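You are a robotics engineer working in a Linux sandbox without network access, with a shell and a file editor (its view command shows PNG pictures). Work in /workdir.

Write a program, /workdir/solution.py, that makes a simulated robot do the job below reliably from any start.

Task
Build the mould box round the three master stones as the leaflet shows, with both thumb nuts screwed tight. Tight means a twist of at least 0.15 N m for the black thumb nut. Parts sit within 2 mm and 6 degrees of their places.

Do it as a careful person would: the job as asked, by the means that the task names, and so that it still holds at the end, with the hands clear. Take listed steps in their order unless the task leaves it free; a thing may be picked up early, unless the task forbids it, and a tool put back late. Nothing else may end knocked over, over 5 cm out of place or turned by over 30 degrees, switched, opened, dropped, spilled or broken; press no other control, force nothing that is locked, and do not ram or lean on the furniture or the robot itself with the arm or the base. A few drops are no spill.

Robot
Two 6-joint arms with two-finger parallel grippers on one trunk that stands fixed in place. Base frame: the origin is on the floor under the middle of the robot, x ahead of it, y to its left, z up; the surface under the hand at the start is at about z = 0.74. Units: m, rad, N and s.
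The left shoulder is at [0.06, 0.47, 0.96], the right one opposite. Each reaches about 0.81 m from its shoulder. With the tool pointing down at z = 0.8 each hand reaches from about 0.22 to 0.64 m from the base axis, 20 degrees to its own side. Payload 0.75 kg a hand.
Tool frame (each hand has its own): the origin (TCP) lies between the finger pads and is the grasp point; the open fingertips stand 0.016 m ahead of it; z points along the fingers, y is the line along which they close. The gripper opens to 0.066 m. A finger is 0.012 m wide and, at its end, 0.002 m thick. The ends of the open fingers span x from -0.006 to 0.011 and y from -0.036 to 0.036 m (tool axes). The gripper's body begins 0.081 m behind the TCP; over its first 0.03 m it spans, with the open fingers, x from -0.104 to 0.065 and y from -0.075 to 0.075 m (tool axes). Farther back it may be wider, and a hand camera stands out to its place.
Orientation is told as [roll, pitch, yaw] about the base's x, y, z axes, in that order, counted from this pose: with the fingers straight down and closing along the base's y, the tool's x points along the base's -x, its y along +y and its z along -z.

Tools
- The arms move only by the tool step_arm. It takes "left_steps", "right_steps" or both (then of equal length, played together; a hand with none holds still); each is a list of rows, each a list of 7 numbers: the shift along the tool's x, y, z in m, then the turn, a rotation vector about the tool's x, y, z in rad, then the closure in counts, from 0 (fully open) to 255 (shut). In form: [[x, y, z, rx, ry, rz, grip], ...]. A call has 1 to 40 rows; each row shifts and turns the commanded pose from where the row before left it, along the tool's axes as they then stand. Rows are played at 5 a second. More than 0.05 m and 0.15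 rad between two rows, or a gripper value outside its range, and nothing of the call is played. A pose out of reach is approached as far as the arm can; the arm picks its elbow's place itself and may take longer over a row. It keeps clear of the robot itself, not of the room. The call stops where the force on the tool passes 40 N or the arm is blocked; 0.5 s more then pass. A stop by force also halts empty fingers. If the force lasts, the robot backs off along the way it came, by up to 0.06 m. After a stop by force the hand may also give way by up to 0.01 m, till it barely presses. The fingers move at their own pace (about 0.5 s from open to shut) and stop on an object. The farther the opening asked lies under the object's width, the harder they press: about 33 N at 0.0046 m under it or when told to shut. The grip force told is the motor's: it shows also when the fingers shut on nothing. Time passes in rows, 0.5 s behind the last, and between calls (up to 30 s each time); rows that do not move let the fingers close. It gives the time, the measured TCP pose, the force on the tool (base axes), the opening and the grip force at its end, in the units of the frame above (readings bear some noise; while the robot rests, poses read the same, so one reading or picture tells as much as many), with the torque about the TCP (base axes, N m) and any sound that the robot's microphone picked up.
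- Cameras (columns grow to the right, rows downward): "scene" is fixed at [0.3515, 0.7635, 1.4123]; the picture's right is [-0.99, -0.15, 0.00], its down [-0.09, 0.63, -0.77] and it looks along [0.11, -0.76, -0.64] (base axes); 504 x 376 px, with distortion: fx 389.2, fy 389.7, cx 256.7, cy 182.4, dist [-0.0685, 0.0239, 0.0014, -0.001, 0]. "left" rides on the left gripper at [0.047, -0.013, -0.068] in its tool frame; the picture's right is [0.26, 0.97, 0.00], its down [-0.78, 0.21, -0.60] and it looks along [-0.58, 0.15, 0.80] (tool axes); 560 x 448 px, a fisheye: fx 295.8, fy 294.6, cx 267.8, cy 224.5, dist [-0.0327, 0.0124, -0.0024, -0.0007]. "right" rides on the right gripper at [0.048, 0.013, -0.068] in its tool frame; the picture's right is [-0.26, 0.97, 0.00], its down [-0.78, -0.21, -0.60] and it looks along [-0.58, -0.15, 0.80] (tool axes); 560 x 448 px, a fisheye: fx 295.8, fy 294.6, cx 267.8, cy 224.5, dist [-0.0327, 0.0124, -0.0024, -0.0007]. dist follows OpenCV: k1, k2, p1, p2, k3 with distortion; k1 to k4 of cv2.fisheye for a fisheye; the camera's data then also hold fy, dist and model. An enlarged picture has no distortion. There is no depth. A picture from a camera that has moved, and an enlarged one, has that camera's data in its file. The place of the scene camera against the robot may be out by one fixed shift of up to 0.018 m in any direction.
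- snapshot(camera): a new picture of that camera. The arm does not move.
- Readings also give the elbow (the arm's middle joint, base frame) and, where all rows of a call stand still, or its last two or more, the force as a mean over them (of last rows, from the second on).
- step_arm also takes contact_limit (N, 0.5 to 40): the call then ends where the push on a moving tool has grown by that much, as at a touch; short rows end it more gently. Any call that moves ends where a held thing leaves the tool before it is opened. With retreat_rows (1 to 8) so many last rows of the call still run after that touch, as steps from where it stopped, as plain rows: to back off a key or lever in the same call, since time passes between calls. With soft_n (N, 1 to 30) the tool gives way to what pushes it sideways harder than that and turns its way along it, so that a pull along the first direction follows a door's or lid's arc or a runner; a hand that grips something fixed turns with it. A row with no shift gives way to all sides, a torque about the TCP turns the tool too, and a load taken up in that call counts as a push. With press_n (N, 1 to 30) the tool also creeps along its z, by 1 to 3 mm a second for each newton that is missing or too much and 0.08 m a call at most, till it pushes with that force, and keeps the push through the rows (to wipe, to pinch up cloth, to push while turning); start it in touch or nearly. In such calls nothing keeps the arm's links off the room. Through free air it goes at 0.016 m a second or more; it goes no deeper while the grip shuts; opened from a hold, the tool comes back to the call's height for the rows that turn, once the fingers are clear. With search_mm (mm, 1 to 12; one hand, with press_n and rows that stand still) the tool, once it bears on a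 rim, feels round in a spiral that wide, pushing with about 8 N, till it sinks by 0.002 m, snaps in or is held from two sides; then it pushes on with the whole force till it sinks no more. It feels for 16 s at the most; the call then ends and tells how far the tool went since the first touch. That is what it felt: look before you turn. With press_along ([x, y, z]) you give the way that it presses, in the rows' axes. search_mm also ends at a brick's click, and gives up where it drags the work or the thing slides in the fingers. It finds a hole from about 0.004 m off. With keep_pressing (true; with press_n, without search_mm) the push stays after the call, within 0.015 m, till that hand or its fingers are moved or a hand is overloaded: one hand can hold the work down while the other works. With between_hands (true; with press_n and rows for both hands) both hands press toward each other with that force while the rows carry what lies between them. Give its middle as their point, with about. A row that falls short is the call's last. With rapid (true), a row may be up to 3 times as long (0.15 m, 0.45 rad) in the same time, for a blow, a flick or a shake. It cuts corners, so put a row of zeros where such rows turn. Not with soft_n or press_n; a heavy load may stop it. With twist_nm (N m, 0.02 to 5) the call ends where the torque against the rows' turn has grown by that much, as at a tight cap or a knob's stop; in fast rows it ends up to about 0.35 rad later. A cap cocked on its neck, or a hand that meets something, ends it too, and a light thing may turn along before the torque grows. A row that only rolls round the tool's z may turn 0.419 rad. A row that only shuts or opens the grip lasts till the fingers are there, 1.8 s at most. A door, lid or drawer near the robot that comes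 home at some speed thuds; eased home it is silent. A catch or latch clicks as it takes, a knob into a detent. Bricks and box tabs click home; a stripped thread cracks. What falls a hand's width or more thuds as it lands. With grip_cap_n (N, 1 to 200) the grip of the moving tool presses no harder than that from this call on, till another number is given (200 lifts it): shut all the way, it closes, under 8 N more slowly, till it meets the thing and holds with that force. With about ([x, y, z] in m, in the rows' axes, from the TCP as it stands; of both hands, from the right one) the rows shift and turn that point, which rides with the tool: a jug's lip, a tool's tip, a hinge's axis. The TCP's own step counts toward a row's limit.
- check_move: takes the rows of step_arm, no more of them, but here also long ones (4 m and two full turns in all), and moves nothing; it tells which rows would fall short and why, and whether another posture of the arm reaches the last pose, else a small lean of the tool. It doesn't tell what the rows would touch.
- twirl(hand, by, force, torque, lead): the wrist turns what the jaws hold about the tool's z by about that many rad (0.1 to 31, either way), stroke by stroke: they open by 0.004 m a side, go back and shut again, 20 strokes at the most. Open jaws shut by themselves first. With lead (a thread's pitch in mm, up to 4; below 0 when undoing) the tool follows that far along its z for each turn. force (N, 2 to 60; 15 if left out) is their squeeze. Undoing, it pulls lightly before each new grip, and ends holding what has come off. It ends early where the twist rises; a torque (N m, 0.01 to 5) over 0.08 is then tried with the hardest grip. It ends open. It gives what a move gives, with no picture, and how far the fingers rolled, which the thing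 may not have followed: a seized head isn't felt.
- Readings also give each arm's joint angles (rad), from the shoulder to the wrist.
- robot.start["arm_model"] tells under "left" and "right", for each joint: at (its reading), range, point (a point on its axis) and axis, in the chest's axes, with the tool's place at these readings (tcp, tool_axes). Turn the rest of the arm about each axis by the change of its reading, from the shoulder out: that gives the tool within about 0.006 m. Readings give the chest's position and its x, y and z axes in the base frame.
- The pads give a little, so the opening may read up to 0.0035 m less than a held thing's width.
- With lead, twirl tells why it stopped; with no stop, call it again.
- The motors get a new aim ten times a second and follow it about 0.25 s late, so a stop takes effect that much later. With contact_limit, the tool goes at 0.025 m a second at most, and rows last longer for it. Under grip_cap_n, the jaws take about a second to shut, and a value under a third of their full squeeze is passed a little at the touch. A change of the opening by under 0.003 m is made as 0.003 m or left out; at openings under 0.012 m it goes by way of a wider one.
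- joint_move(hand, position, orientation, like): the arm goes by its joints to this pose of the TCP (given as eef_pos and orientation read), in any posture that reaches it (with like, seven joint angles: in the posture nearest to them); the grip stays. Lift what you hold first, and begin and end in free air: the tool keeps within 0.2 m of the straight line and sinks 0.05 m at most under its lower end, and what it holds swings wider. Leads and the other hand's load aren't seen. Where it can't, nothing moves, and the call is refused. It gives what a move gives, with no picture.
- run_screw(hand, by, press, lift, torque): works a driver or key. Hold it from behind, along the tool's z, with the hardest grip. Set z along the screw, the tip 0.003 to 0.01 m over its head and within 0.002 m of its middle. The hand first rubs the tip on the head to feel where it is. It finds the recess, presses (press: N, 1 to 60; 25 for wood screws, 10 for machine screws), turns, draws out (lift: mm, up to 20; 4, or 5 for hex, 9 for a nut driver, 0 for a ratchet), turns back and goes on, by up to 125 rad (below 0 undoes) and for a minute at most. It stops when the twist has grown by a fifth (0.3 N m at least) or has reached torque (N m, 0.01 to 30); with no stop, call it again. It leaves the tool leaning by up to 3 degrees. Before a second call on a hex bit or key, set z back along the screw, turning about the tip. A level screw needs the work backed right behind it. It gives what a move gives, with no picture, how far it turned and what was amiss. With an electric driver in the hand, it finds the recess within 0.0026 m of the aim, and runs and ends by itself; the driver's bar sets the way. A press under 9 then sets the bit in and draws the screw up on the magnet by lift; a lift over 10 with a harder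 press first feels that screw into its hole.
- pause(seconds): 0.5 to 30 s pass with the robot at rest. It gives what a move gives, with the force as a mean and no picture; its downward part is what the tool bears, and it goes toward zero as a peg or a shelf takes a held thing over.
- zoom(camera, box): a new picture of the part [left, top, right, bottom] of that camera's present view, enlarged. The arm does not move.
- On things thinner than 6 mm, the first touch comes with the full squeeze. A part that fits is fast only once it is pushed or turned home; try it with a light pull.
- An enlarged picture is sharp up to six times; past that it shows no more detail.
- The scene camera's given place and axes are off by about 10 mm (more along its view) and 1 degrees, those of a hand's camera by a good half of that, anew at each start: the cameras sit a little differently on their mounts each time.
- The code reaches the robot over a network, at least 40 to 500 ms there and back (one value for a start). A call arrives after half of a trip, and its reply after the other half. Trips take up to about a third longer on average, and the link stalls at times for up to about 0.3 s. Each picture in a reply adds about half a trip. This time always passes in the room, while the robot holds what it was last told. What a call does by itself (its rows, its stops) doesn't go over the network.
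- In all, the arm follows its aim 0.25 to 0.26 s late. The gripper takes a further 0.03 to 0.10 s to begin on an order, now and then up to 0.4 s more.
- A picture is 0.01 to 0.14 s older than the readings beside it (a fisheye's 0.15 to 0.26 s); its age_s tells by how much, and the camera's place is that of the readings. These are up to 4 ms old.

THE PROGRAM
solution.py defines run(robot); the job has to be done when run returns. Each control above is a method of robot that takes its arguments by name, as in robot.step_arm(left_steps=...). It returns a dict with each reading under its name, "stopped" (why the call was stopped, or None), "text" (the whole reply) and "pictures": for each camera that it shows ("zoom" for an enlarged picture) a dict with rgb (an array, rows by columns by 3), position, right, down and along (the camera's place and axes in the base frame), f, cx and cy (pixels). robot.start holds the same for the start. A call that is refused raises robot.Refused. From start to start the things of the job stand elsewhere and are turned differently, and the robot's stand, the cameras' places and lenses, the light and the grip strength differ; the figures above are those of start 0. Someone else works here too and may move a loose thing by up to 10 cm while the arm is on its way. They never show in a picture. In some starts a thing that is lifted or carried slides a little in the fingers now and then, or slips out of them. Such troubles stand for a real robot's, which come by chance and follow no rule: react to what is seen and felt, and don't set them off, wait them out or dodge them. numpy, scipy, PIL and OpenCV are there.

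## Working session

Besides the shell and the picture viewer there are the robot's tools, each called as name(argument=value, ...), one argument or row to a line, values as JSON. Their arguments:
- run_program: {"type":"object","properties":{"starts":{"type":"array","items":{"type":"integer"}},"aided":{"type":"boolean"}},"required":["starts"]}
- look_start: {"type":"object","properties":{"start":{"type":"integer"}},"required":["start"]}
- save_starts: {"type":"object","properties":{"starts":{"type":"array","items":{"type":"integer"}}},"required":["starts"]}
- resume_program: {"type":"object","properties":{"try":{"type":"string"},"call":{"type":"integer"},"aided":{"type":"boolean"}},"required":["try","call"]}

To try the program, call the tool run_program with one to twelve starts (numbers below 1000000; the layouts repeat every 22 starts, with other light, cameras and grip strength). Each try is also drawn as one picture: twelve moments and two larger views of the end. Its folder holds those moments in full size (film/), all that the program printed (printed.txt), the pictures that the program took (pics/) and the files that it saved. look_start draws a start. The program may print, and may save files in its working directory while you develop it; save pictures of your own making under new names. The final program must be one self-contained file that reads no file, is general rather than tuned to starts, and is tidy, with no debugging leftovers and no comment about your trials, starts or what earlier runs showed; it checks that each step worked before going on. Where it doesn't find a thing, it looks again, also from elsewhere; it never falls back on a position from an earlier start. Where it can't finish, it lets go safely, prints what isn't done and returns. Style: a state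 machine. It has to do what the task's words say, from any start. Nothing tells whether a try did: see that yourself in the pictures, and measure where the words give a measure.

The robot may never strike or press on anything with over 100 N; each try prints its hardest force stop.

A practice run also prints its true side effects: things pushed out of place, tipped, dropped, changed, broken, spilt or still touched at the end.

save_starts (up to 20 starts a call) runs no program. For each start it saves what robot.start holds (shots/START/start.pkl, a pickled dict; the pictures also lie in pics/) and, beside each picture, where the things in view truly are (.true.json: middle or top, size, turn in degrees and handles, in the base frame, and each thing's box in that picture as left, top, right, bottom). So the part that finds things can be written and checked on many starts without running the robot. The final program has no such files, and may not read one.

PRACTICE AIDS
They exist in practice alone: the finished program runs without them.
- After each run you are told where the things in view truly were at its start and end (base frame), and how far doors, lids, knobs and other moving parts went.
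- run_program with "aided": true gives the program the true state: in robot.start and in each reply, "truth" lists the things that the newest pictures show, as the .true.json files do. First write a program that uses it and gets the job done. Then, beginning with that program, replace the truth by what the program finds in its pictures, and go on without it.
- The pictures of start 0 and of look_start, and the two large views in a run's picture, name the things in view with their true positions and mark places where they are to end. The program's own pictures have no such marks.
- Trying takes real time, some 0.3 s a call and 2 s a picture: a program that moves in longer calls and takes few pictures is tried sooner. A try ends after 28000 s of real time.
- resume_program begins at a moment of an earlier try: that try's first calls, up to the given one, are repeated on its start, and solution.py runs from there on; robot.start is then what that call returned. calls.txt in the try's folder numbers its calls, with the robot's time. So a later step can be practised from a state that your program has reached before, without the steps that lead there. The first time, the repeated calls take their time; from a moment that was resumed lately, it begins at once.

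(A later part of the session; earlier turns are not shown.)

```bash
cd /workdir; cat src/l_plan.py src/i_rig.py src/j_space.py
```

```text
# ---------------------------------------------------------------- planning

SURE_GAP, LEAST_GAP = 8 * MM, 2 * MM
LEG_COST, SEAT_COST, NO_WAY = 2.0, 1.5, 1e3


def natural(arm, position, lean=0.0, turn=0.0):
    """A tool pose that leans away from the shoulder, or in a direction turned from that."""
    return pose(position, about_z(heading(np.asarray(position) - arm.link.shoulder) + turn) @ about_y(-lean) @ TOOL_DOWN)


def raised(tools, height):
    """Tool poses lifted as nearly upward as the open fingers allow."""
    closing = tools[..., :3, 1]
    lifted = tools.copy()
    lifted[..., :3, 3] += height * unit(Z - closing * closing[..., 2:])
    return lifted


def hold_costs(arm, kind, T, holds, things):
    """What it costs an arm to take or set down a part at T, for each hold and each turn that leaves it alike."""
    tools = (T @ kind.turns)[None] @ holds[:, None]
    cost = ramp(np.abs(tools[..., 2, 1]), 0, 0.65) + ramp(-tools[..., 2, 2], 0.75, 0.35)
    for height, weight in ((0, 1), (0.05, 0.2)):
        cost = cost + weight * arm.link.strain(arm.joints_for(raised(tools, height)))
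    open_ = np.isfinite(cost)
    balls = hand_balls(kind.opening)
    gap = np.min([gaps(carry(raised(tools[open_], height), balls), things) for height in (0, 0.01, 0.022, 0.04)], 0)
    gap[:, balls[:, 2] > 10 * MM] += 3 * MM
    cost[open_] += 2 * ramp(gap.min(1), SURE_GAP, LEAST_GAP)
    own = gaps(carry(shifted(holds, Z), BODY_BALLS), [Thing(kind.shape, pose(Z))]).min(1)
    return cost + ramp(own, SURE_GAP, LEAST_GAP)[:, None]


class Station:
    """A pose at which a part can rest among some things, with what each hold of each arm costs there."""

    def __init__(self, bench, kind, T, things, seat=None):
        self.T, self.seat = T, seat
        self.tables = np.array([hold_costs(arm, kind, T, kind.holds, things) for arm in bench.rig.arms])
        self.costs = self.tables.min(2)


def station_of(bench, part):
    return Station(bench, part.kind, part.T, bench.things([part]), part.seat)


def seat_station(bench, seat):
    """A seat as a station; a hold that is askew won't do there."""
    station = Station(bench, seat.kind, bench.seat_pose(seat), bench.things([bench.occupant(seat)]), seat)
    station.costs[:, np.abs(seat.kind.holds[:, 2, 1]) > 0.01] = np.inf
    return station


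def free_spots(bench, kind):
    """Stations at which a part can be laid on the board between the base and the robot."""
    if kind in WALLS:
        return []
    if kind is CONE:
        turns = [about_z(angle * DEG) @ about_y(79 * DEG) for angle in range(0, 360, 45)]
    else:
        turns = [about_z(angle * DEG) for angle in ((0,) if kind.round else (0, 30, 60, 90, 120, 150))]
    things, spots = bench.things(), []
    for y, R in product((0, 0.04, 0.08, 0.12, 0.16, 0.31, 0.36, -0.04, -0.08, -0.12, -0.16, -0.22, -0.3), turns):
        T = resting_poses(kind, bench.board[:3, :3] @ R, apply(bench.board, [-0.132, y, 0])[:2], bench.slabs()[:1])[0]
        if gaps(carry(shifted(T, 12 * MM * Z), load_balls(kind, pose())), things).min() > 6 * MM:
            spots.append(Station(bench, kind, T, things))
    return spots


class Leg:
    """One carry: the arm, the part, the tool's pose on the part, the part's pose as taken, and where it goes."""

    def __init__(self, arm, part, hold, start, source, station, cost):
        self.arm, self.part, self.hold, self.start = arm, part, hold, start
        self.source, self.station, self.cost = source, station, cost
        self.goal, self.setbacks = None, 0


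def first_leg(bench, part, start, goal, stops, hold_cost):
    """The first carry of the cheapest chain from one station to another, with the cost of the whole chain."""
    stations = [start, goal] + [stop for stop in stops if stop.seat is None or stop.seat is not goal.seat]
    costs = np.array([station.costs for station in stations])
    legs = costs[:, None] + costs[None] + hold_cost
    links = legs.min((2, 3)) + LEG_COST + SEAT_COST * np.array([station.seat is not None for station in stations])
    rest = np.where(np.arange(len(stations)) == 1, 0, np.inf)
    for _ in range(3):
        rest = np.minimum(rest, (links + rest).min(1))
    total = links[0] + rest
    stop = 1 + total[1:].argmin()
    arm, hold = np.unravel_index(legs[0, stop].argmin(), legs.shape[2:])
    taken = start.T @ part.kind.turns[start.tables[arm, hold].argmin()]
    return Leg(bench.rig.arms[arm], part, part.kind.holds[hold], taken, start, stations[stop], min(total[stop], NO_WAY))


def next_leg(bench, seats, random):
    """Shares the parts out among the seats of a step and gives the carry to do now, the hardest first."""
    due = []
    for kind in dict.fromkeys(seat.kind for seat in seats if not bench.occupant(seat)):
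        own = [seat for seat in seats if seat.kind is kind and not (kind is NUT and bench.occupant(seat))]
        parts = [part for part in bench.of_kind(kind) if part.T is not None and not (kind is NUT and part.seat)]
        goals = [seat_station(bench, seat) for seat in own]
        stops, legs, costs = None, {}, np.zeros((len(parts), len(own)))
        for i, part in enumerate(parts):
            start = station_of(bench, part)
            bias = kind.hold_costs + random.random((2, len(kind.holds))) * min(0.7 * part.tries, 3)
            for j, goal in enumerate(goals):
                if part.seat is not goal.seat:
                    legs[i, j] = first_leg(bench, part, start, goal, [], bias)
                    if legs[i, j].cost > 7:
                        if stops is None:
                            stops = free_spots(bench, kind) + [goal for goal in goals if kind is not NUT and not bench.occupant(goal.seat)]
                        legs[i, j] = first_leg(bench, part, start, goal, stops, bias)
                    costs[i, j] = legs[i, j].cost
        log("costs", kind.name, costs)  #D
        due += [legs[i, j] for i, j in zip(*linear_sum_assignment(costs)) if not bench.occupant(own[j])]
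    return max(due, key=lambda leg: leg.cost * (leg.cost < NO_WAY), default=None)


def clearing_leg(bench):
    """A carry that takes a nut from where the walls, once in place, would keep the hands off it; or None."""
    walls = [part for part in bench.parts if part.kind in WALLS]
    built = [Thing(seat.kind.shape, bench.seat_pose(seat)) for step in bench.steps for seat in step if seat.kind in WALLS]
    for nut in bench.of_kind(NUT):
        def cost_then(T):
            return (Station(bench, NUT, T, bench.things([nut, *walls]) + built).costs + NUT.hold_costs).min()

        if nut.T is not None and not nut.seat and cost_then(nut.T) > 4:
            start = station_of(bench, nut)
            legs = [first_leg(bench, nut, start, spot, [], NUT.hold_costs + cost_then(spot.T)) for spot in free_spots(bench, NUT)]
            leg = min(legs, key=lambda leg: leg.cost, default=None)
            if leg and leg.cost < min(cost_then(nut.T) + LEG_COST, NO_WAY):
                return leg
    return None


class Stroke:
    """A clockwise turn of a nut: the arm, and the tool's poses in the frame of the nut's seat."""

    def __init__(self, arm, nut, first, sweep):
        self.arm, self.nut, self.sweep = arm, nut, sweep
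        self.tools = np.array([pose(-3 * MM * Z, R) @ first for R in about_z(np.linspace(0, -sweep, int(sweep / (7 * DEG)) + 2))])
        self.count = self.firm = 0


def best_stroke(bench, nut):
    """The longest stroke on a nut that comes easily to either arm."""
    T = shifted(bench.seat_pose(nut.seat), -3 * MM * Z)
    tables, best = Station(bench, NUT, T, bench.things([nut])).tables, (-np.inf, None)
    for arm, table in zip(bench.rig.arms, tables):
        for hold, costs in zip(NUT.holds, table):
            q = arm.joints_for(T @ NUT.turns @ hold)
            for first in np.flatnonzero(np.isfinite(costs)):
                turns = (first - np.arange(19)) % len(costs)
                smooth = np.isfinite(costs[turns[1:]]) & (np.abs(np.diff(q[turns], axis=0)).max(1) < 0.4)
                for count in range(3, 1 + np.r_[smooth, False].argmin()):
                    met = costs[turns[:count + 1]]
                    merit = np.log(count) - 0.3 * met.mean() - 0.1 * met.max() - abs(hold[0, 2])
                    if merit > best[0]:
                        best = merit, (arm, nut, NUT.turns[first] @ hold, 10 * count * DEG)
    if best[1] is None:
        raise Setback("no hand has room to turn the nut")
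    return Stroke(*best[1])


def eased(start, goal):
    """Joint readings along a straight way that begins and ends slowly."""
    count = int(np.abs((goal - start) / [0.07, 0.07, 0.09, 0.13, 0.13, 0.13]).max() * 1.4) + 1
    share = np.arange(1, count + 1) / count
    return start + (goal - start) * (share - 0.45 * np.sin(2 * np.pi * share) / (2 * np.pi))[:, None]


def free_path(arm, goal, things, other):
    """Joint readings from here to the goal that clear everything, with the shoulder raised as far as it takes."""
    balls = hand_balls(max(arm.width, arm.opening))
    if arm.part:
        balls = np.vstack([balls, load_balls(arm.part.kind, arm.grip)])
    limbs = limb_balls(other.link, other.q, other.width)

    def clearance(path):
        tools = np.array([arm.pose_at(q) for q in path])
        near = [ball_gap(limb_balls(arm.link, q, arm.width), limbs) - 0.01 for q in path[::3]]
        return min(gaps(carry(tools, balls), things).min(), *near)

    due = min(0.016, clearance([arm.q]) - MM, clearance([goal]) - MM)
    best = -np.inf, None
    for before, after in ((0, 0), (0.07, 0.07), (0.14, 0.14), (0.22, 0.22), (0.35, 0.15), (0.15, 0.35), (0.4, 0.4)):
        corners = [arm.q, arm.q - before * np.eye(6)[1], goal - after * np.eye(6)[1], goal]
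        path = np.vstack([eased(a, b) for a, b in zip(corners, corners[1:]) if a is arm.q or norm(a - b)])
        gap = clearance(np.vstack([path, (path[1:] + path[:-1]) / 2]))
        if gap >= due:
            return path
        best = max(best, (gap, path), key=lambda each: each[0])
    return best[1] if best[0] > min(due, 3 * MM) else None


def vantage(arm, point, distance, things, lean=0.0, turn=0.0):
    """A tool pose whose camera has a clear view of a point, leaning and turned about as wished; or None."""
    ray = about_y(-12 * DEG) @ Z
    offset = arm.nominal_mount[:3, 3] + ray * distance
    wishes = np.array(list(product(np.arange(-25, 51, 12.5), np.arange(-80, 81, 20)))) * DEG
    tools = np.array([natural(arm, point, *wish) @ pose(-offset) for wish in wishes])
    cost = arm.link.strain(arm.joints_for(tools)) + (((wishes - [lean, turn]) / [0.3, 0.6]) ** 2).sum(1)
    cost += ramp(gaps(carry(tools, hand_balls(FULL_OPENING)), things).min(1), 0.019, 0.012)
    return tools[cost.argmin()] if np.isfinite(cost.min()) else None

# ---------------------------------------------------------------- the robot as a whole


class Setback(Exception):
    """A step didn't work out, and the job has to be looked at afresh."""


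class Stop(Setback):
    """The robot has ended a move by itself."""


class Rig:
    """Both arms and their cameras."""

    def __init__(self, robot):
        self.robot = robot
        links = {side: Linkage(robot.start, side) for side in SIDES}
        self.calibration = Calibration(links)
        self.arms = [Arm(robot.start, side, links[side], self.calibration) for side in SIDES]

    def other(self, arm):
        return self.arms[arm is self.arms[0]]

    def take(self, reply):
        for arm in self.arms:
            arm.take(reply)
        return reply

    def play(self, arm, rows, **options):
        for first in range(0, len(rows), 40):
            reply = self.take(self.robot.step_arm(**{arm.side + "_steps": rows[first:first + 40]}, **options))
            if reply["stopped"]:
                log("STOPPED", reply["stopped"], reply["text"][-300:])  #D
                self.sync(arm)
                raise Stop(f"the {arm.side} arm was stopped")

    def follow(self, arm, path, free=True, **options):
        """Moves through joint readings; a free move also teaches the play of the joints."""
        if np.isnan(path).any():
            raise Setback(f"the {arm.side} arm can't reach there")
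        start = arm.q
        rows, way = arm.rows_through(path)
        self.play(arm, rows, **options)
        if free:
            arm.learn(start, path[-1], way)

    def line(self, arm, *goals, free=True, pace=12 * MM):
        """Moves the tool in straight lines through poses."""
        tools, start = [], arm.tool
        for goal in goals:
            twist = between(start, goal)
            count = int(max(norm(twist[:3]) / pace, norm(twist[3:]) / 0.08)) + 1
            tools += [nudged(start, twist * (i + 1) / count) for i in range(count)]
            start = goal
        self.follow(arm, arm.joints_for(np.array(tools)), free)

    def set_fingers(self, arm, opening, **options):
        arm.opening = float(opening)
        self.play(arm, arm.rows(arm.aim) + arm.rows(arm.aim), **options)

    def sync(self, arm):
        """Makes the commanded pose known by a move by joints to where the arm stands."""
        T = arm.command(arm.q, 0)
        angles = Rotation.from_matrix(T[:3, :3] @ TOOL_DOWN).as_euler("xyz")
        try:
            self.take(self.robot.joint_move(hand=arm.side, position=T[:3, 3].tolist(), orientation=angles.tolist()))
            arm.aim = T
        except self.robot.Refused as refusal:
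            log("SYNC REFUSED", refusal)  #D
            if norm(between(arm.aim, T)[:3]) > 15 * MM:
                arm.aim = T

    def picture(self, arm, box=None):
        """The view of a hand's camera, or an enlarged part of it."""
        if box is None:
            view = View(self.robot.snapshot(camera=arm.side)["pictures"][arm.side])
        else:
            view = View(self.robot.zoom(camera=arm.side, box=[int(b) for b in box])["pictures"]["zoom"])
        arm.take_pose(view.told @ inv(arm.nominal_mount))
        view.cam = arm.camera()
        return view

    def correct(self, arm, view, things, hiders, seen_at, slack, least):
        """Corrects the calibration by where things show; seen_at(state) is where their frame would seem to be."""
        calibration, eye = self.calibration, view.cam[:3, 3]
        frame = seen_at(calibration.x)
        anchor = shifted(frame, eye - frame[:3, 3])
        offset = inv(frame) @ anchor
        cov = calibration.doubt(lambda x: between(anchor, seen_at(x) @ offset), arm.side)
        fit = fit_edges(view, things, [], hiders, eye, cov * 1.5 + slack, spacing=4.0)
        fit.taken = fit.count >= 40 and fit.score > least
        if fit.taken:
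            found = nudged(anchor, fit.twist)
            info = np.linalg.inv(np.linalg.inv(fit.info + np.eye(6)) + slack)
            calibration.update(lambda x: between(found, seen_at(x) @ offset), arm.side, info)
        view.cam = arm.camera()
        return fit

    def locate(self, arm, view, things, hiders):
        """Corrects the calibration by a picture of things that are one with the base."""
        view.cam = expected = arm.camera()
        return self.correct(arm, view, things, hiders, lambda x: expected @ inv(arm.camera(x)) @ self.calibration.base(x),
                            spread(0.1, 0.03), 0.35)

    def align_fingers(self, arm, view):
        """Corrects the camera's mount by where the fingers show."""
        view.cam = expected = arm.camera()
        fit = self.correct(arm, view, fingers(arm.tool, arm.width), [],
                           lambda x: expected @ inv(self.calibration.mount(arm.side, arm.nominal_mount, x)), spread(0.6, 0.25), 0.5)
        arm.finger_fits += fit.taken
        log("fingers", arm.side, fit)  #D

# ---------------------------------------------------------------- room to move


def finger_balls():
    """Balls (x, y, z, radius) that fill the finger on the +y side, its tip's pad on the plane y = 0."""
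    profile = np.array([[-70, -21, 21, 5.5, 27], [-55, -27, 29, 5.5, 26], [-35, -21, 20, 5, 23],
                        [-20, -14, 18.6, 3.5, 16.5], [0, -6.6, 12.7, 1.5, 7.5], [16, -1.3, 8.5, 0, 2.4]])
    balls = []
    for z in (14.7, 11, 6, 0, -7, -15, -24, -34, -45, -56, -68):
        low, high, inner, outer = (np.interp(z, profile[:, 0], column) for column in profile[:, 1:].T)
        radius = (outer - inner) / 2
        balls += [(x, inner + radius, z, radius) for x in np.linspace(low + radius, high - radius, 3)]
    return np.array(balls) * MM


FINGER_BALLS = finger_balls()
BODY_BALLS = np.array([(x, y, -93, 18) for x in (-22, 4) for y in (-60, -36, -12, 12, 36, 60)]
                      + [(48, y, -86, 19) for y in (-14, 0, 14)] + [(25, 0, -105, 22)]
                      + [(x, y, -117, 22) for x in (-55, -95) for y in (-20, 20)]
                      + [(0, 0, z, 40) for z in (-135, -165, -200)]) * MM


def hand_balls(opening):
    finger = FINGER_BALLS + [0, opening / 2, 0, 0]
    return np.vstack([finger, finger * [1, -1, 1, 1], BODY_BALLS])


def load_balls(kind, grip):
    """Small balls along the outside of a part that sits at `grip` in the tool's frame."""
    a, b, h = kind.half
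    if kind in WALLS:
        points = np.vstack([polyline([[-a, 0, z], [a, 0, z]], pitch=10 * MM)[0] for z in (b - h, h - b)])
    else:
        points = np.vstack([ring(a - 3 * MM, b - 3 * MM, z, 12) for z in (3 * MM - h, h - 3 * MM)])
    return np.c_[apply(grip, points), np.full(len(points), 3 * MM)]


def carry(tools, balls):
    """The balls as they lie for each of the tool poses."""
    centres = balls[:, :3] @ np.swapaxes(tools[..., :3, :3], -1, -2) + tools[..., None, :3, 3]
    return np.concatenate([centres, np.broadcast_to(balls[:, 3:], centres.shape[:-1] + (1,))], -1)


def gaps(balls, things, far=0.02):
    """How far each ball is from the table and the things, up to `far`."""
    flat = balls.reshape(-1, 4)
    gap = np.minimum(flat[:, 2] - flat[:, 3] - TABLE_Z, far)
    low, high = (flat[:, :3] + sign * (flat[:, 3:] + far) for sign in (-1, 1))
    for thing in things:
        corners = apply(thing.T, thing.shape.corners)
        near = np.flatnonzero(low[:, 2] < corners[:, 2].max())
        near = near[(low[near] < corners.max(0)).all(1) & (high[near] > corners.min(0)).all(1)]
        if len(near):
            local, radius = apply(inv(thing.T), flat[near, :3]), flat[near, 3]
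            for solid in thing.shape.solids:
                close = np.flatnonzero((np.abs(local - solid.middle) - solid.half).max(1) < radius + far)
                gap[near[close]] = np.minimum(gap[near[close]], solid.distance(local[close]) - radius[close])
    return gap.reshape(balls.shape[:-1])


def limb_balls(link, q, opening):
    """Balls that fill a whole arm and its hand."""
    T, joints, _ = link.frames(q)
    bones = np.vstack([np.linspace(joints[1], joints[2], 5), np.linspace(joints[2], joints[4], 6)])
    return np.vstack([np.c_[bones, np.full(len(bones), 0.045)], carry(T, hand_balls(opening))])


def ball_gap(some, others):
    distance = np.linalg.norm(some[:, None, :3] - others[:, :3], axis=2)
    return float((distance - some[:, 3:] - others[:, 3]).min())
```

```bash
cd /workdir; cat src/e_parts.py src/h_find.py dev/hooks.py dev/build.py
```

```text
# ---------------------------------------------------------------- the kit

BASE_TOP, BASE_HEIGHT, BOARD_HEIGHT = 0.764, 15 * MM, 9 * MM
BASE_HALF = np.array([80, 160]) * MM
BOARD_LOW, BOARD_HIGH = np.array([-170.2, -400]) * MM, np.array([129.8, 400]) * MM
GROOVE_X, GROOVE_DEPTH = 56.2 * MM, 5 * MM
RECESSES = {"oval": (42.5 * MM, 27.4 * MM, 82.2 * MM), "round": (28 * MM, 28 * MM, 0.0),
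            "small": (33.2 * MM, 22.3 * MM, -82 * MM)}
RECESS_DEPTH = 5 * MM
STUD_Y, STUD_TOP, NUT_TRAVEL = 134.5 * MM, 57 * MM, 6 * MM
NOTCHES = np.array([-123.2, -41.05, 41.05, 123.2]) * MM
RACK_HEIGHT = 11.4 * MM
LONG_RACKS = [(-20.3 * MM, y * MM) for y in (205.3, 250.4)]
CROSS_RACKS = [(40.2 * MM, y * MM) for y in (-205.5, -252.8, -300.2, -347.5)]


def base_shape():
    shape = Shape()
    shape.block(np.r_[-BASE_HALF, -BASE_HEIGHT], np.r_[BASE_HALF, 0], SLATE)
    for sign in (1, -1):
        x0, x1, y = sign * GROOVE_X - 3.55 * MM, sign * GROOVE_X + 3.55 * MM, 140.6 * MM
        shape.line([[x0, -y, 0], [x1, -y, 0], [x1, y, 0], [x0, y, 0]], closed=True, hollow=1)
        shape.round([(3 * MM, 3 * MM, 0), (3 * MM, 3 * MM, STUD_TOP)], UNKNOWN, (0, sign * STUD_Y), outlined=False)
    for a, b, y in RECESSES.values():
        shape.line(ring(a, b, 0, 96, (0, y)), closed=True, hollow=1)
    return shape


def board_shape():
    shape = Shape()
    shape.block(np.r_[BOARD_LOW, -BASE_HEIGHT - BOARD_HEIGHT], np.r_[BOARD_HIGH, -BASE_HEIGHT], WOOD)
    for racks, apart in ((LONG_RACKS, 85.8 * MM), (CROSS_RACKS, 35.2 * MM)):
        for x, y in racks:
            for dx in (-apart, apart):
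                for dy in (-6.2 * MM, 6.2 * MM):
                    middle = np.array([x + dx, y + dy, 5.7 * MM - BASE_HEIGHT])
                    half = np.array([8, 2.5, 5.7]) * MM
                    shape.box(middle - half, middle + half, WOOD)
    shape.block(np.array([-5.5, 321, -15]) * MM, np.array([104.5, 349, 4]) * MM, WOOD)
    return shape


def wall_shape(notches, width, depth, material, up, half):
    """A wall about its middle, its length along x, with notches in its top (up 1) or bottom (up -1)."""
    shape = Shape()
    x, y, z = half
    profile = [(-x, -z), (x, -z), (x, z)]
    for n in notches[::-1]:
        profile += [(n + width / 2, z), (n + width / 2, z - depth), (n - width / 2, z - depth), (n - width / 2, z)]
    profile.append((-x, z))
    for face in (-y, y):
        shape.line([[a, face, b * up] for a, b in profile], closed=True)
    for a, b in profile:
        shape.line([[a, -y, b * up], [a, y, b * up]])
    shape.box([-x, -y, -z * up], [x, y, (z - depth) * up], material)
    cuts = np.r_[-x, np.add.outer(notches, [-width / 2, width / 2]).ravel(), x]
    for a, b in cuts.reshape(-1, 2):
        shape.box([a, -y, (z - depth - MM) * up], [b, y, z * up], material)
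    return shape


def stone_shape(half):
    shape = Shape()
    a, b, h = half
    shape.round([(a - inset * MM, b - inset * MM, z * MM) for inset, z in
                 ((1, -9), (0, -7.5), (0, 3.7), (0.25, 5.7), (0.8, 7.4), (1.7, 8.6), (2.7, 9))], STONE)
    shape.line(ring(4.75 * MM, 4.75 * MM, h - 0.3 * MM, 32), closed=True, hollow=1)
    return shape


def cone_shape(_):
    shape = Shape()
    for rings in (((3.7, -19), (4.3, -18.3), (4.3, -5)), ((6, -6.3), (9.4, 8.3), (9.4, 18.4), (8.8, 19))):
        shape.round([(r * MM, r * MM, z * MM) for r, z in rings], ORANGE)
    return shape


def nut_shape(_):
    shape = Shape()
    shape.round([(r * MM, r * MM, z * MM) for r, z in ((14.1, -8), (15, -7.1), (15, 7.1), (14.1, 8))], BLACK)
    for z in (-8, 8):
        shape.line(ring(3.35 * MM, 3.35 * MM, z * MM, 24), closed=True, hollow=1)
    return shape


FULL_OPENING, FINGERTIP = 66 * MM, np.array([3.6, 0, 13]) * MM
LEANS = (-35, -25, -12, 0, 10, 20, 30, 38, 45, 50, 55)


def holds(x, z, cost=0.0, leans=LEANS, askew=0):
    """Tool poses, with their costs, that have the fingertips at x and z on a part; askew, one finger comes closer."""
    place, roll = np.array([x, 3.4 * askew, z]) * MM, about_x(-8 * askew * DEG)
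    return [(pose(place, roll @ about_y(-lean * DEG) @ TOOL_DOWN) @ pose(-FINGERTIP), cost + min(((lean - 10) / 45) ** 2, 1.2))
            for lean in leans]


def wall_holds(offsets, z, best):
    return [hold for x in sorted({*offsets, *(-x for x in offsets)}) for hold in holds(x, z, ((x - best) / 40) ** 2)]


class Kind:
    """What parts of one sort share: size, shape, the turns that leave them alike, and the ways to hold them."""

    def __init__(self, name, half, mass, shape, ways, spare=7):
        self.name, self.half, self.mass = name, np.array(half) * MM, mass
        self.shape = shape(self.half)
        self.material = self.shape.solids[0].material
        self.round = half[0] == half[1]
        self.turns = np.array([pose(rotation=about_z(a * DEG)) for a in range(0, 360, 10 if self.round else 180)])
        self.holds, self.hold_costs = map(np.array, zip(*ways))
        self.width = 2 * self.half[1]
        self.opening = min(self.width + 2 * spare * MM, FULL_OPENING)


BASE_SHAPE, BOARD_SHAPE = base_shape(), board_shape()
STONE_HOLDS = holds(0, 4.5) + holds(0, 3, 4, askew=1) + holds(0, 3, 4, askew=-1)
OVAL = Kind("oval stone", (41.7, 26.7, 9), 0.13, stone_shape, STONE_HOLDS)
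ROUND = Kind("round stone", (27.25, 27.25, 9), 0.09, stone_shape, STONE_HOLDS)
SMALL = Kind("small stone", (32.3, 21.4, 9), 0.08, stone_shape, STONE_HOLDS)
CONE = Kind("cone", (9.5, 9.5, 19), 0.01, cone_shape, holds(0, 10, leans=(*LEANS, *range(70, 161, 15), *range(-140, -49, 18))))
NUT = Kind("thumb nut", (15, 15, 8), 0.02, nut_shape, holds(0, 0))
LONG = Kind("long wall", (140, 3, 25), 0.1, partial(wall_shape, NOTCHES, 7 * MM, 22 * MM, WHITE, 1),
            wall_holds((0, 20, 60, 72, 85, 100), 11, 0))
CROSS = Kind("cross wall", (75, 3, 22.5), 0.05, partial(wall_shape, GROOVE_X * np.array([-1, 1]), 7.6 * MM, 23.5 * MM, TEAL, -1),
             wall_holds((0, 12, 24, 32, 40), 9, -20), 6)
STONES, WALLS = (OVAL, ROUND, SMALL), (LONG, CROSS)
KINDS = (*STONES, CONE, *WALLS, NUT)


def attitudes(kind):
    """The ways in which a part of this kind comes to rest on a flat top, each with its odds."""
    def headings(R, step, period, odds):
        return [(about_z(angle * DEG) @ R, odds) for angle in range(0, period, step)]

    if kind is CONE:
        return [(np.eye(3), 1), (about_y(np.pi), 0.8)] + headings(about_y(79 * DEG), 20, 360, 0.92)
    if kind is NUT:
        return [(np.eye(3), 1)] + headings(about_y(90 * DEG), 30, 180, 0.75)
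    if kind in WALLS:
        return headings(about_x(90 * DEG), 6, 360, 1) + headings(np.eye(3), 6, 180, 1)
    return headings(np.eye(3), 180 if kind.round else 18, 180, 1)


def room_shapes():
    """Where the leaflet stands behind the board, and the wall at the table's end."""
    leaflet, wall = Shape(), Shape()
    leaflet.box([0, -0.29, 0], [0.2, 0.32, 0.31], UNKNOWN)
    wall.box([-0.8, -0.8, -0.1], [0.6, -0.63, 0.8], UNKNOWN)
    return [Thing(leaflet, pose([0.165, 0, TABLE_Z - BASE_TOP], about_y(27 * DEG))), Thing(wall, pose())]


def trunk():
    """The part of the robot's body that a hand can meet."""
    shape = Shape()
    shape.box([-0.1, -0.6, 0.5], [0.18, 0.6, 0.842], UNKNOWN)
    return Thing(shape, pose())


ROOM, TRUNK = room_shapes(), trunk()


def finger_shape(sign):
    """One finger in the tool's frame, with the tip of its pad on the plane y = 0."""
    shape, scale = Shape(), np.array([1, sign, 1]) * MM
    tip = np.array([[-1.3, 0, 16], [8.5, 0, 16], [8.5, 2, 16], [-1.3, 2, 16]]) * scale
    waist = np.array([[-15.7, 3.9, -25], [20, 6.2, -25], [16.3, 20.7, -25], [-15.7, 20.7, -25]]) * scale
    neck = np.array([[x, y, -42] for x in (-23, 20) for y in (5.5, 25.5)]) * scale
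    root = np.array([[x, y, z] for z, xs in ((-37, (-22, 19)), (-45, (-26, 27.5)), (-52, (-27, 29.5)), (-60, (-22, 25)),
                                             (-75, (-20, 20))) for x in xs for y in (5.5, 27.5)]) * scale
    shape.solids = [Solid(np.vstack([tip, waist]), FINGER), Solid(np.vstack([waist, neck]), UNKNOWN), Solid(root, UNKNOWN)]
    shape.line(tip, closed=True)
    for ends in zip(tip, waist):
        shape.line(ends)
    return shape


FINGERS = {sign: finger_shape(sign) for sign in (1, -1)}


def fingers(tool, width):
    return [Thing(shape, tool @ pose([0, sign * width / 2, 0])) for sign, shape in FINGERS.items()]

# ---------------------------------------------------------------- finding things in pictures


def dark_areas(view):
    """Where the robot's own dark fingers and links may show."""
    brightness = cv2.GaussianBlur(view.rgb.mean(2), (0, 0), 1)
    dark = (brightness < np.percentile(brightness, 80) * 0.36).astype(np.uint8)
    return widened(cv2.morphologyEx(dark, cv2.MORPH_OPEN, np.ones((13, 13))), 15)


def search_base(view):
    """Rough place of the base, as the rectangle that is bluest against its surroundings, and how clear it is."""
    corners = box_corners(np.r_[-BASE_HALF, 0], np.r_[BASE_HALF, 0])[[0, 4, 6, 2]]
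    rim, along = polyline(corners, closed=True, pitch=20 * MM)
    outward = np.cross(unit(along), Z) * 12 * MM
    probes = np.vstack([rim - outward, rim + outward])
    pitch, low = 4 * MM, np.array([0.0, -0.7])
    cells = np.stack(np.meshgrid(np.arange(250), np.arange(350), indexing="ij"), -1).reshape(-1, 2)
    tones, shown = view.tones_at(np.c_[low + cells * pitch, np.full(len(cells), BASE_TOP - 5 * MM)])
    blue = np.where(shown, tones[:, 2] - tones[:, 1], np.nan).reshape(250, 350)
    places = np.stack(np.meshgrid(np.arange(0.3, 0.75, 0.008), np.arange(-0.35, 0.35, 0.008)), -1).reshape(-1, 2)
    best = 0.0, None
    for yaw in np.arange(-30, 31, 5) * DEG:
        index = ((places[:, None] + (probes @ about_z(yaw).T)[:, :2] - low) / pitch + 0.5).astype(int)
        inner, outer = np.split(blue[index[..., 0], index[..., 1]], 2, axis=1)
        merit = np.nan_to_num(np.clip((inner - outer - 0.1) / 0.3, -1, 1)).mean(1)
        if merit.max() > best[0]:
            best = merit.max(), np.r_[places[merit.argmax()], yaw]
    return best


WORK_LOW, WORK_HIGH = np.array([-0.228, -0.6]), np.array([0.18, 0.6])
# For each material: how far its hues scatter, and the least and most brightness that it shows.
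SCATTER = {WOOD: (0.035, -1.2, 0.5), TABLE: (0.035, -0.7, 0.6), SLATE: (0.025, -1.3, 0.2), WHITE: (0.03, -0.7, 0.6),
           TEAL: (0.15, -1.5, 0.2), STONE: (0.03, -0.7, 0.35), ORANGE: (0.11, -1.5, 0.5), BLACK: (0.04, -2.5, -0.25)}
WARMING = np.array([0.055, -0.085], np.float32)


def widened(mask, size):
    return cv2.dilate(mask.astype(np.uint8), np.ones((size, size), np.uint8)) > 0


class Colours:
    """A picture held against what the known things should look like."""

    def __init__(self, view, scene, board, limbs):
        self.view, self.eye = view, view.cam[:3, 3]
        u, v = np.meshgrid(np.arange(0.5, view.width, 2), np.arange(0.5, view.height, 2))
        pixels = np.c_[u.ravel(), v.ravel()]
        rays = view.rays(pixels)
        depth, material, upward = cast(self.eye, rays, scene)
        ground = apply(inv(board), view.on_level(pixels, TABLE_Z + 0.01))[:, :2]
        hidden = (material >= FINGER) | ~view.shows(pixels)
        hidden |= (material == TABLE) & ((ground < WORK_LOW) | (ground > WORK_HIGH)).any(1)
        for ball in limbs:
            offset = ball[:3] - self.eye
            hidden |= offset @ offset - np.maximum(rays @ offset, 0) ** 2 < (ball[3] + 0.02) ** 2
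        self.depth, material, upward, hidden = (a.reshape(u.shape).repeat(2, 0).repeat(2, 1)[:view.height, :view.width]
                                                for a in (depth, material, upward, hidden))
        self.hidden = widened(hidden, 7)
        plain = ~self.hidden & (material <= SLATE) & (upward > 0.9)
        balance = np.median(view.tones[plain] - LOOKS[material[plain]], 0) if plain.any() else 0
        self.tones = (view.tones - balance).astype(np.float32)
        misfits = {each: self.misfit(each) for each in SCATTER}
        unexplained = np.full(hidden.shape, 3.5, np.float32)
        for each, misfit in misfits.items():
            near = widened(material <= TABLE if each <= TABLE else material == each, 7)
            unexplained[near] = np.minimum(unexplained, misfit)[near]
        # From -1 where a pixel shows the known things to 1 where it shows that material in their stead.
        self.evidence = {each: np.clip((unexplained - misfit) / 1.5, -1, 1) * ~self.hidden for each, misfit in misfits.items()}

    def misfit(self, material):
        """How unlike the material each pixel is; shaded faces are tinted by the wood round them."""
        scatter, darkest, brightest = SCATTER[material]
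        look = LOOKS[material].astype(np.float32)
        hue, brightness = self.tones[..., 1:] - look[1:], self.tones[..., 0]
        shade = np.clip(look[0] - brightness, 0, 1) * (3 if material == BLACK else 1) + 0.2
        hue = hue - np.clip(hue @ WARMING / (WARMING @ WARMING), 0, shade)[..., None] * WARMING
        glare = brightness - np.clip(brightness, darkest, brightest)
        return np.minimum(np.sqrt((hue ** 2).sum(-1) / scatter ** 2 + (glare / 0.15) ** 2), 3.5)

    def in_plain_view(self, points):
        """Which points show from near by, with nothing in front of them or right beside them."""
        pixels, distance = self.view.project(points), np.linalg.norm(points - self.eye, axis=1)
        plain = self.view.shows(pixels, 30) & (distance < 0.33)
        u, v = pixels[plain].astype(int).T
        plain[plain] = ~widened(self.hidden, 45)[v, u] & (self.depth[v, u] > distance[plain] - 0.01)
        return plain

    def silhouette(self, shape, T):
        """The pixels that a thing would cover."""
        mask = np.zeros(self.depth.shape, np.uint8)
        for solid in shape.solids:
            pixels = np.clip(self.view.project(apply(T, solid.corners)), -2000, 2000)
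            pixels -= 0.5 * unit(pixels - pixels.mean(0))
            cv2.fillConvexPoly(mask, cv2.convexHull((pixels * 16).astype(np.int32)), 1, shift=4)
        return mask

    def backing(self, kind, T):
        """Evidence for a part at this pose: its sum, its mean, and the share of the part that is in view."""
        mask = self.silhouette(kind.shape, T) > 0
        shown = mask & ~self.hidden & (self.depth > norm(T[:3, 3] - self.eye) - 0.5 * kind.half.max())
        if not shown.any():
            return 0.0, 0.0, 0.0
        framed = self.view.shows(self.view.project(apply(T, kind.shape.corners))).mean()
        total = float(self.evidence[kind.material][shown].sum())
        return total, total / shown.sum(), framed * shown.sum() / mask.sum()


TIPS = np.array([np.eye(3)] + [rot(about_z(way * DEG) @ Y * tip * DEG) for way in range(0, 360, 45) for tip in range(5, 41, 4)])


def resting_poses(kind, R, place, slabs):
    """A part laid level on the slabs at a place, and tipped over their edge if that brings it lower."""
    points = kind.shape.filling @ R.T
    points = points[points[:, 2] < points[:, 2].min() + 6 * MM]

    def heights(tips):
        tipped = points @ np.swapaxes(tips, 1, 2)
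        floor = np.full(tipped.shape[:2], TABLE_Z)
        for slab in slabs:
            solid = slab.shape.solids[0]
            over = (np.abs(apply(inv(slab.T), tipped + [*place, 0]) - solid.middle) < solid.half)[..., :2].all(-1)
            floor[over] = slab.T[2, 3] + solid.middle[2] + solid.half[2]
        return (floor - tipped[..., 2]).max(1), np.ptp(floor)

    (level,), step = heights(TIPS[:1])
    poses = [pose([*place, level], R)]
    if step and not (kind is CONE and R[2, 2] > 0.9):
        height = heights(TIPS)[0]
        if height.min() < level - 0.3 * MM:
            poses.append(pose([*place, height.min()], TIPS[height.argmin()] @ R))
    return poses


def guess_poses(colours, evidence, kind, pixel, slabs):
    """Resting poses of a part near a pixel, each with the evidence that its silhouette gathers."""
    view, guesses = colours.view, []

    def slide(T, share):
        mask = colours.silhouette(kind.shape, T)
        x, y, w, h = cv2.boundingRect(mask)
        if not w:
            return 0.0, T
        r = int(share * max(w, h)) + 2
        window = cv2.getRectSubPix(evidence, (w + 2 * r, h + 2 * r), (x + (w - 1) / 2, y + (h - 1) / 2))
        _, total, _, shift = cv2.minMaxLoc(cv2.matchTemplate(window, mask[y:y + h, x:x + w].astype(np.float32), cv2.TM_CCORR))
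        return total, pose(view.on_level(view.project(T[:3, 3]) + shift - r, T[2, 3])[0], T[:3, :3])

    middle = view.on_level(pixel, BASE_TOP - 5 * MM)[0]
    rough = [(*slide(pose(middle, R), 0.5), R, odds) for R, odds in attitudes(kind)]
    for _, T, R, odds in sorted(rough, key=lambda guess: -guess[0] * guess[3])[:5]:
        for T in resting_poses(kind, R, T[:2, 3], slabs):
            total, T = slide(T, 0.2)
            guesses.append((total * odds, odds, kind, T, norm(T[:3, :3] - R) > 1e-6))
    return guesses


def find_parts(colours, kinds, scene, slabs):
    """The loose parts of these kinds that the picture shows, each as its kind, its pose and how sure that is."""
    view, found = colours.view, []
    evidence = {kind.material: colours.evidence[kind.material].copy() for kind in kinds}
    blobs = (np.max(list(evidence.values()), 0) > 0.6).astype(np.uint8)
    blobs = cv2.morphologyEx(blobs, cv2.MORPH_OPEN, np.ones((5, 5), np.uint8))
    pixel_area = (colours.depth / view.focal[0]) ** 2 * (colours.depth < 0.5)
    for _ in range(10):
        count, labels = cv2.connectedComponents(blobs)
        areas = np.bincount(labels.ravel(), pixel_area.ravel())[1:]
        if count < 2 or areas.max() < 120 * MM ** 2:
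            break
        blob = labels == areas.argmax() + 1
        core = np.array(cv2.minMaxLoc(cv2.distanceTransform(blob.astype(np.uint8), cv2.DIST_L2, 3))[3], float)
        guesses = [guess for kind in kinds
                   if evidence[kind.material][blob].mean() > 0.2 and areas.max() > 0.8 * kind.half[0] * kind.half[2]
                   for guess in guess_poses(colours, evidence[kind.material], kind, core, slabs)]
        guesses.sort(key=lambda guess: -guess[0])
        best = 0.0, None
        for total, odds, kind, T, tipped in guesses[:5]:
            if total > 0.8 * guesses[0][0]:
                cov = spread((2, 2, 1.5), (5, 5, 8) if tipped else (0.7, 0.7, 8))
                fit = fit_edges(view, [Thing(kind.shape, T)], [], scene, T[:3, 3], cov, spacing=2.5)
                T = nudged(T, fit.twist)
                total, mean, share = colours.backing(kind, T)
                merit = total * odds * (0.3 + fit.score) * (0.5 + share)
                if mean > 0.35 and share > 0.6 and fit.score > 0.25 and merit > best[0]:
                    best = merit, (kind, T, mean * share ** 3 * fit.score * np.sqrt(fit.count))
        if best[1]:
            found.append(best[1])
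            covered = widened(colours.silhouette(best[1][0].shape, best[1][1]), 9)
            blob = covered if (covered & blob).any() else blob
            for own in evidence.values():
                own[covered] = np.minimum(own[covered], 0)
        blobs[blob] = 0
    return found

# ---- development hooks
import os, pickle, time, io, traceback
UNITS = np.array([1e3]*3+[180/np.pi]*3)
class Dev:
    call=0; t=0.0; n=0; out=None; on=True; t0=time.time(); truth=None
def _fmt(a):
    if isinstance(a,Fit): return 'fit(n%d s%.2f %s%s)'%(a.count,a.score,_fmt(a.twist*UNITS),'' if getattr(a,'taken',True) else ' REJECTED')
    if isinstance(a,np.ndarray) and a.shape==(4,4):
        return '<%.1f %.1f %.1f tilt%.0f/%.0f yaw%.0f>'%(*(a[:3,3]*1e3),tilt_of(a)/DEG,heading(a[:3,2])/DEG,heading(a[:3,0])/DEG)
    if isinstance(a,np.ndarray): return '['+' '.join('%.1f'%v if np.ndim(v)==0 else _fmt(v) for v in a)+']'
    if isinstance(a,(float,np.floating)): return '%.2f'%a
    return str(a)
def log(*a):
    line='%d|%.0f %s'%(Dev.call,Dev.t,' '.join(map(_fmt,a)))
    if Dev.out: Dev.out.write(line+'\n'); Dev.out.flush()
    else: print(line)
def keep(view,fit):
    if not Dev.on: return
    im=np.clip(view.rgb,0,255).astype(np.uint8).copy()
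    if fit.edges is not None and fit.count:
        for p,s in zip(fit.edges.pixels,fit.support):
            cv2.circle(im,tuple(int(round(16*v)) for v in p),12,(0,255,0) if s>0.4 else (255,255,0) if s>0.15 else (255,0,0),-1,cv2.LINE_AA,4)
    Dev.n+=1
    cv2.imwrite('ov/%04d_%03d.jpg'%(Dev.call,Dev.n%1000),im[...,::-1],[cv2.IMWRITE_JPEG_QUALITY,88])
TRUE_NAMES={'oval stone':'oval master stone','round stone':'round master stone','small stone':'small master stone','cone':'orange sprue cone','thumb nut':'black thumb nut','long wall':'long white wall','cross wall':'teal cross wall'}
def truth(bench,kind,T):
    if not Dev.truth or T is None: return
    base=[x for x in Dev.truth if 'base' in x['name']]; own=[x for x in Dev.truth if x['name']==TRUE_NAMES[kind.name]]
    if not base or not own: return
    B=pose([*base[0]['centre'][:2],BASE_TOP],about_z(wrap(base[0]['yaw']*DEG,np.pi/2))); L=inv(bench.base)@T
    x=min(own,key=lambda x:norm(apply(inv(B),x['centre'])-L[:3,3])); c=apply(inv(B),x['centre'])
    log('   TRUE',c*1e3,'est-true',(L[:3,3]-c)*1e3,'foot/top',(np.array(x['foot_top_z'])-BASE_TOP)*1e3,'tilt',x['tilt'],'base',B[:2,3]*1e3,base[0]['yaw'],'est',bench.base[:2,3]*1e3,heading(bench.base[:3,0])/DEG)
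def _shared():
    return {k:v for k,v in globals().items() if isinstance(v,(Kind,Shape)) or isinstance(v,type) and v.__module__==Kind.__module__} | {v.name+'.shape':v.shape for v in globals().values() if isinstance(v,Kind)}
class _P(pickle.Pickler):
    def persistent_id(s,o): return 'robot' if isinstance(o,Counter) else s.names.get(id(o))
class _U(pickle.Unpickler):
    def persistent_load(s,k): return s.robot if k=='robot' else s.objs[k]
def checkpoint(job,state):
    log('==',state.__name__,'real %.0f'%(time.time()-Dev.t0))
    if not Dev.on: return
    with open('ck/%04d_%s.pkl'%(Dev.call,state.__name__),'wb') as f:
        p=_P(f); p.names={id(v):k for k,v in _shared().items()}; p.dump((job,state.__name__))
def restore(path,robot):
    u=_U(open(path,'rb')); u.robot=robot; u.objs=_shared(); return u.load()
class Counter:
    def __init__(s,robot): s.robot=robot; s.start=robot.start; s.Refused=robot.Refused; s.f=open('replies.pkl','wb')
    def __getattr__(s,name):
        def call(**kw):
            Dev.call+=1
            r=getattr(s.robot,name)(**kw); Dev.t=r.get('t',Dev.t); Dev.truth=r.get('truth') or Dev.truth
            pickle.dump((Dev.call,name,kw,{**r,'pictures':{k:{a:b for a,b in v.items() if a!='rgb'} for k,v in r.get('pictures',{}).items()}}),s.f); s.f.flush()
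            return r
        return call
def run(robot):
    for d in('ov','ck'): os.makedirs(d,exist_ok=True)
    Dev.out=open('log.txt','w'); robot=Counter(robot)
    if RESUME:
        Dev.call=int(os.path.basename(RESUME)[:4]); job,state=restore(RESUME,robot)
    else: job,state=Job(robot),'find_base'
    try:
        if 'experiment' in globals(): experiment(job,state)
        else: job.run(getattr(job,state))
    except Exception: log(traceback.format_exc()); print(traceback.format_exc()[-900:])
    print('calls',Dev.call,'t',Dev.t,'real %.0f'%(time.time()-Dev.t0),'seated',sum(p.seat is not None for p in job.bench.parts),'setbacks',job.setbacks)
import sys,glob,re
# usage: build.py [--final] [--resume RUN CALL] [extra files]  -> solution.py
a=sys.argv[1:]
parts=sorted(glob.glob('/workdir/src/[a-z]_*.py'))
txt=''.join(open(f).read().rstrip('\n')+'\n\n' for f in parts)
if '--final' in a:
    txt=''.join(l for l in txt.splitlines(True) if not l.rstrip().endswith('#D'))
    txt=re.sub(r'\n{4,}','\n\n\n',txt)
else:
    res=None
    if a[:1]==['--resume']:
        res=sorted(glob.glob('/workdir/runs/%s*/ck/%04d_*%s*'%(a[1],int(a[2].split('_')[0]),a[2].partition('_')[2])))[0]; a=a[3:]; print(res)
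    txt+='RESUME=%r\n'%res+open('/workdir/dev/hooks.py').read()
    for f in a: txt+='\n'+open(f).read()
open('/workdir/solution.py','w').write(txt.rstrip('\n')+'\n')
compile(txt,'solution.py','exec')
```

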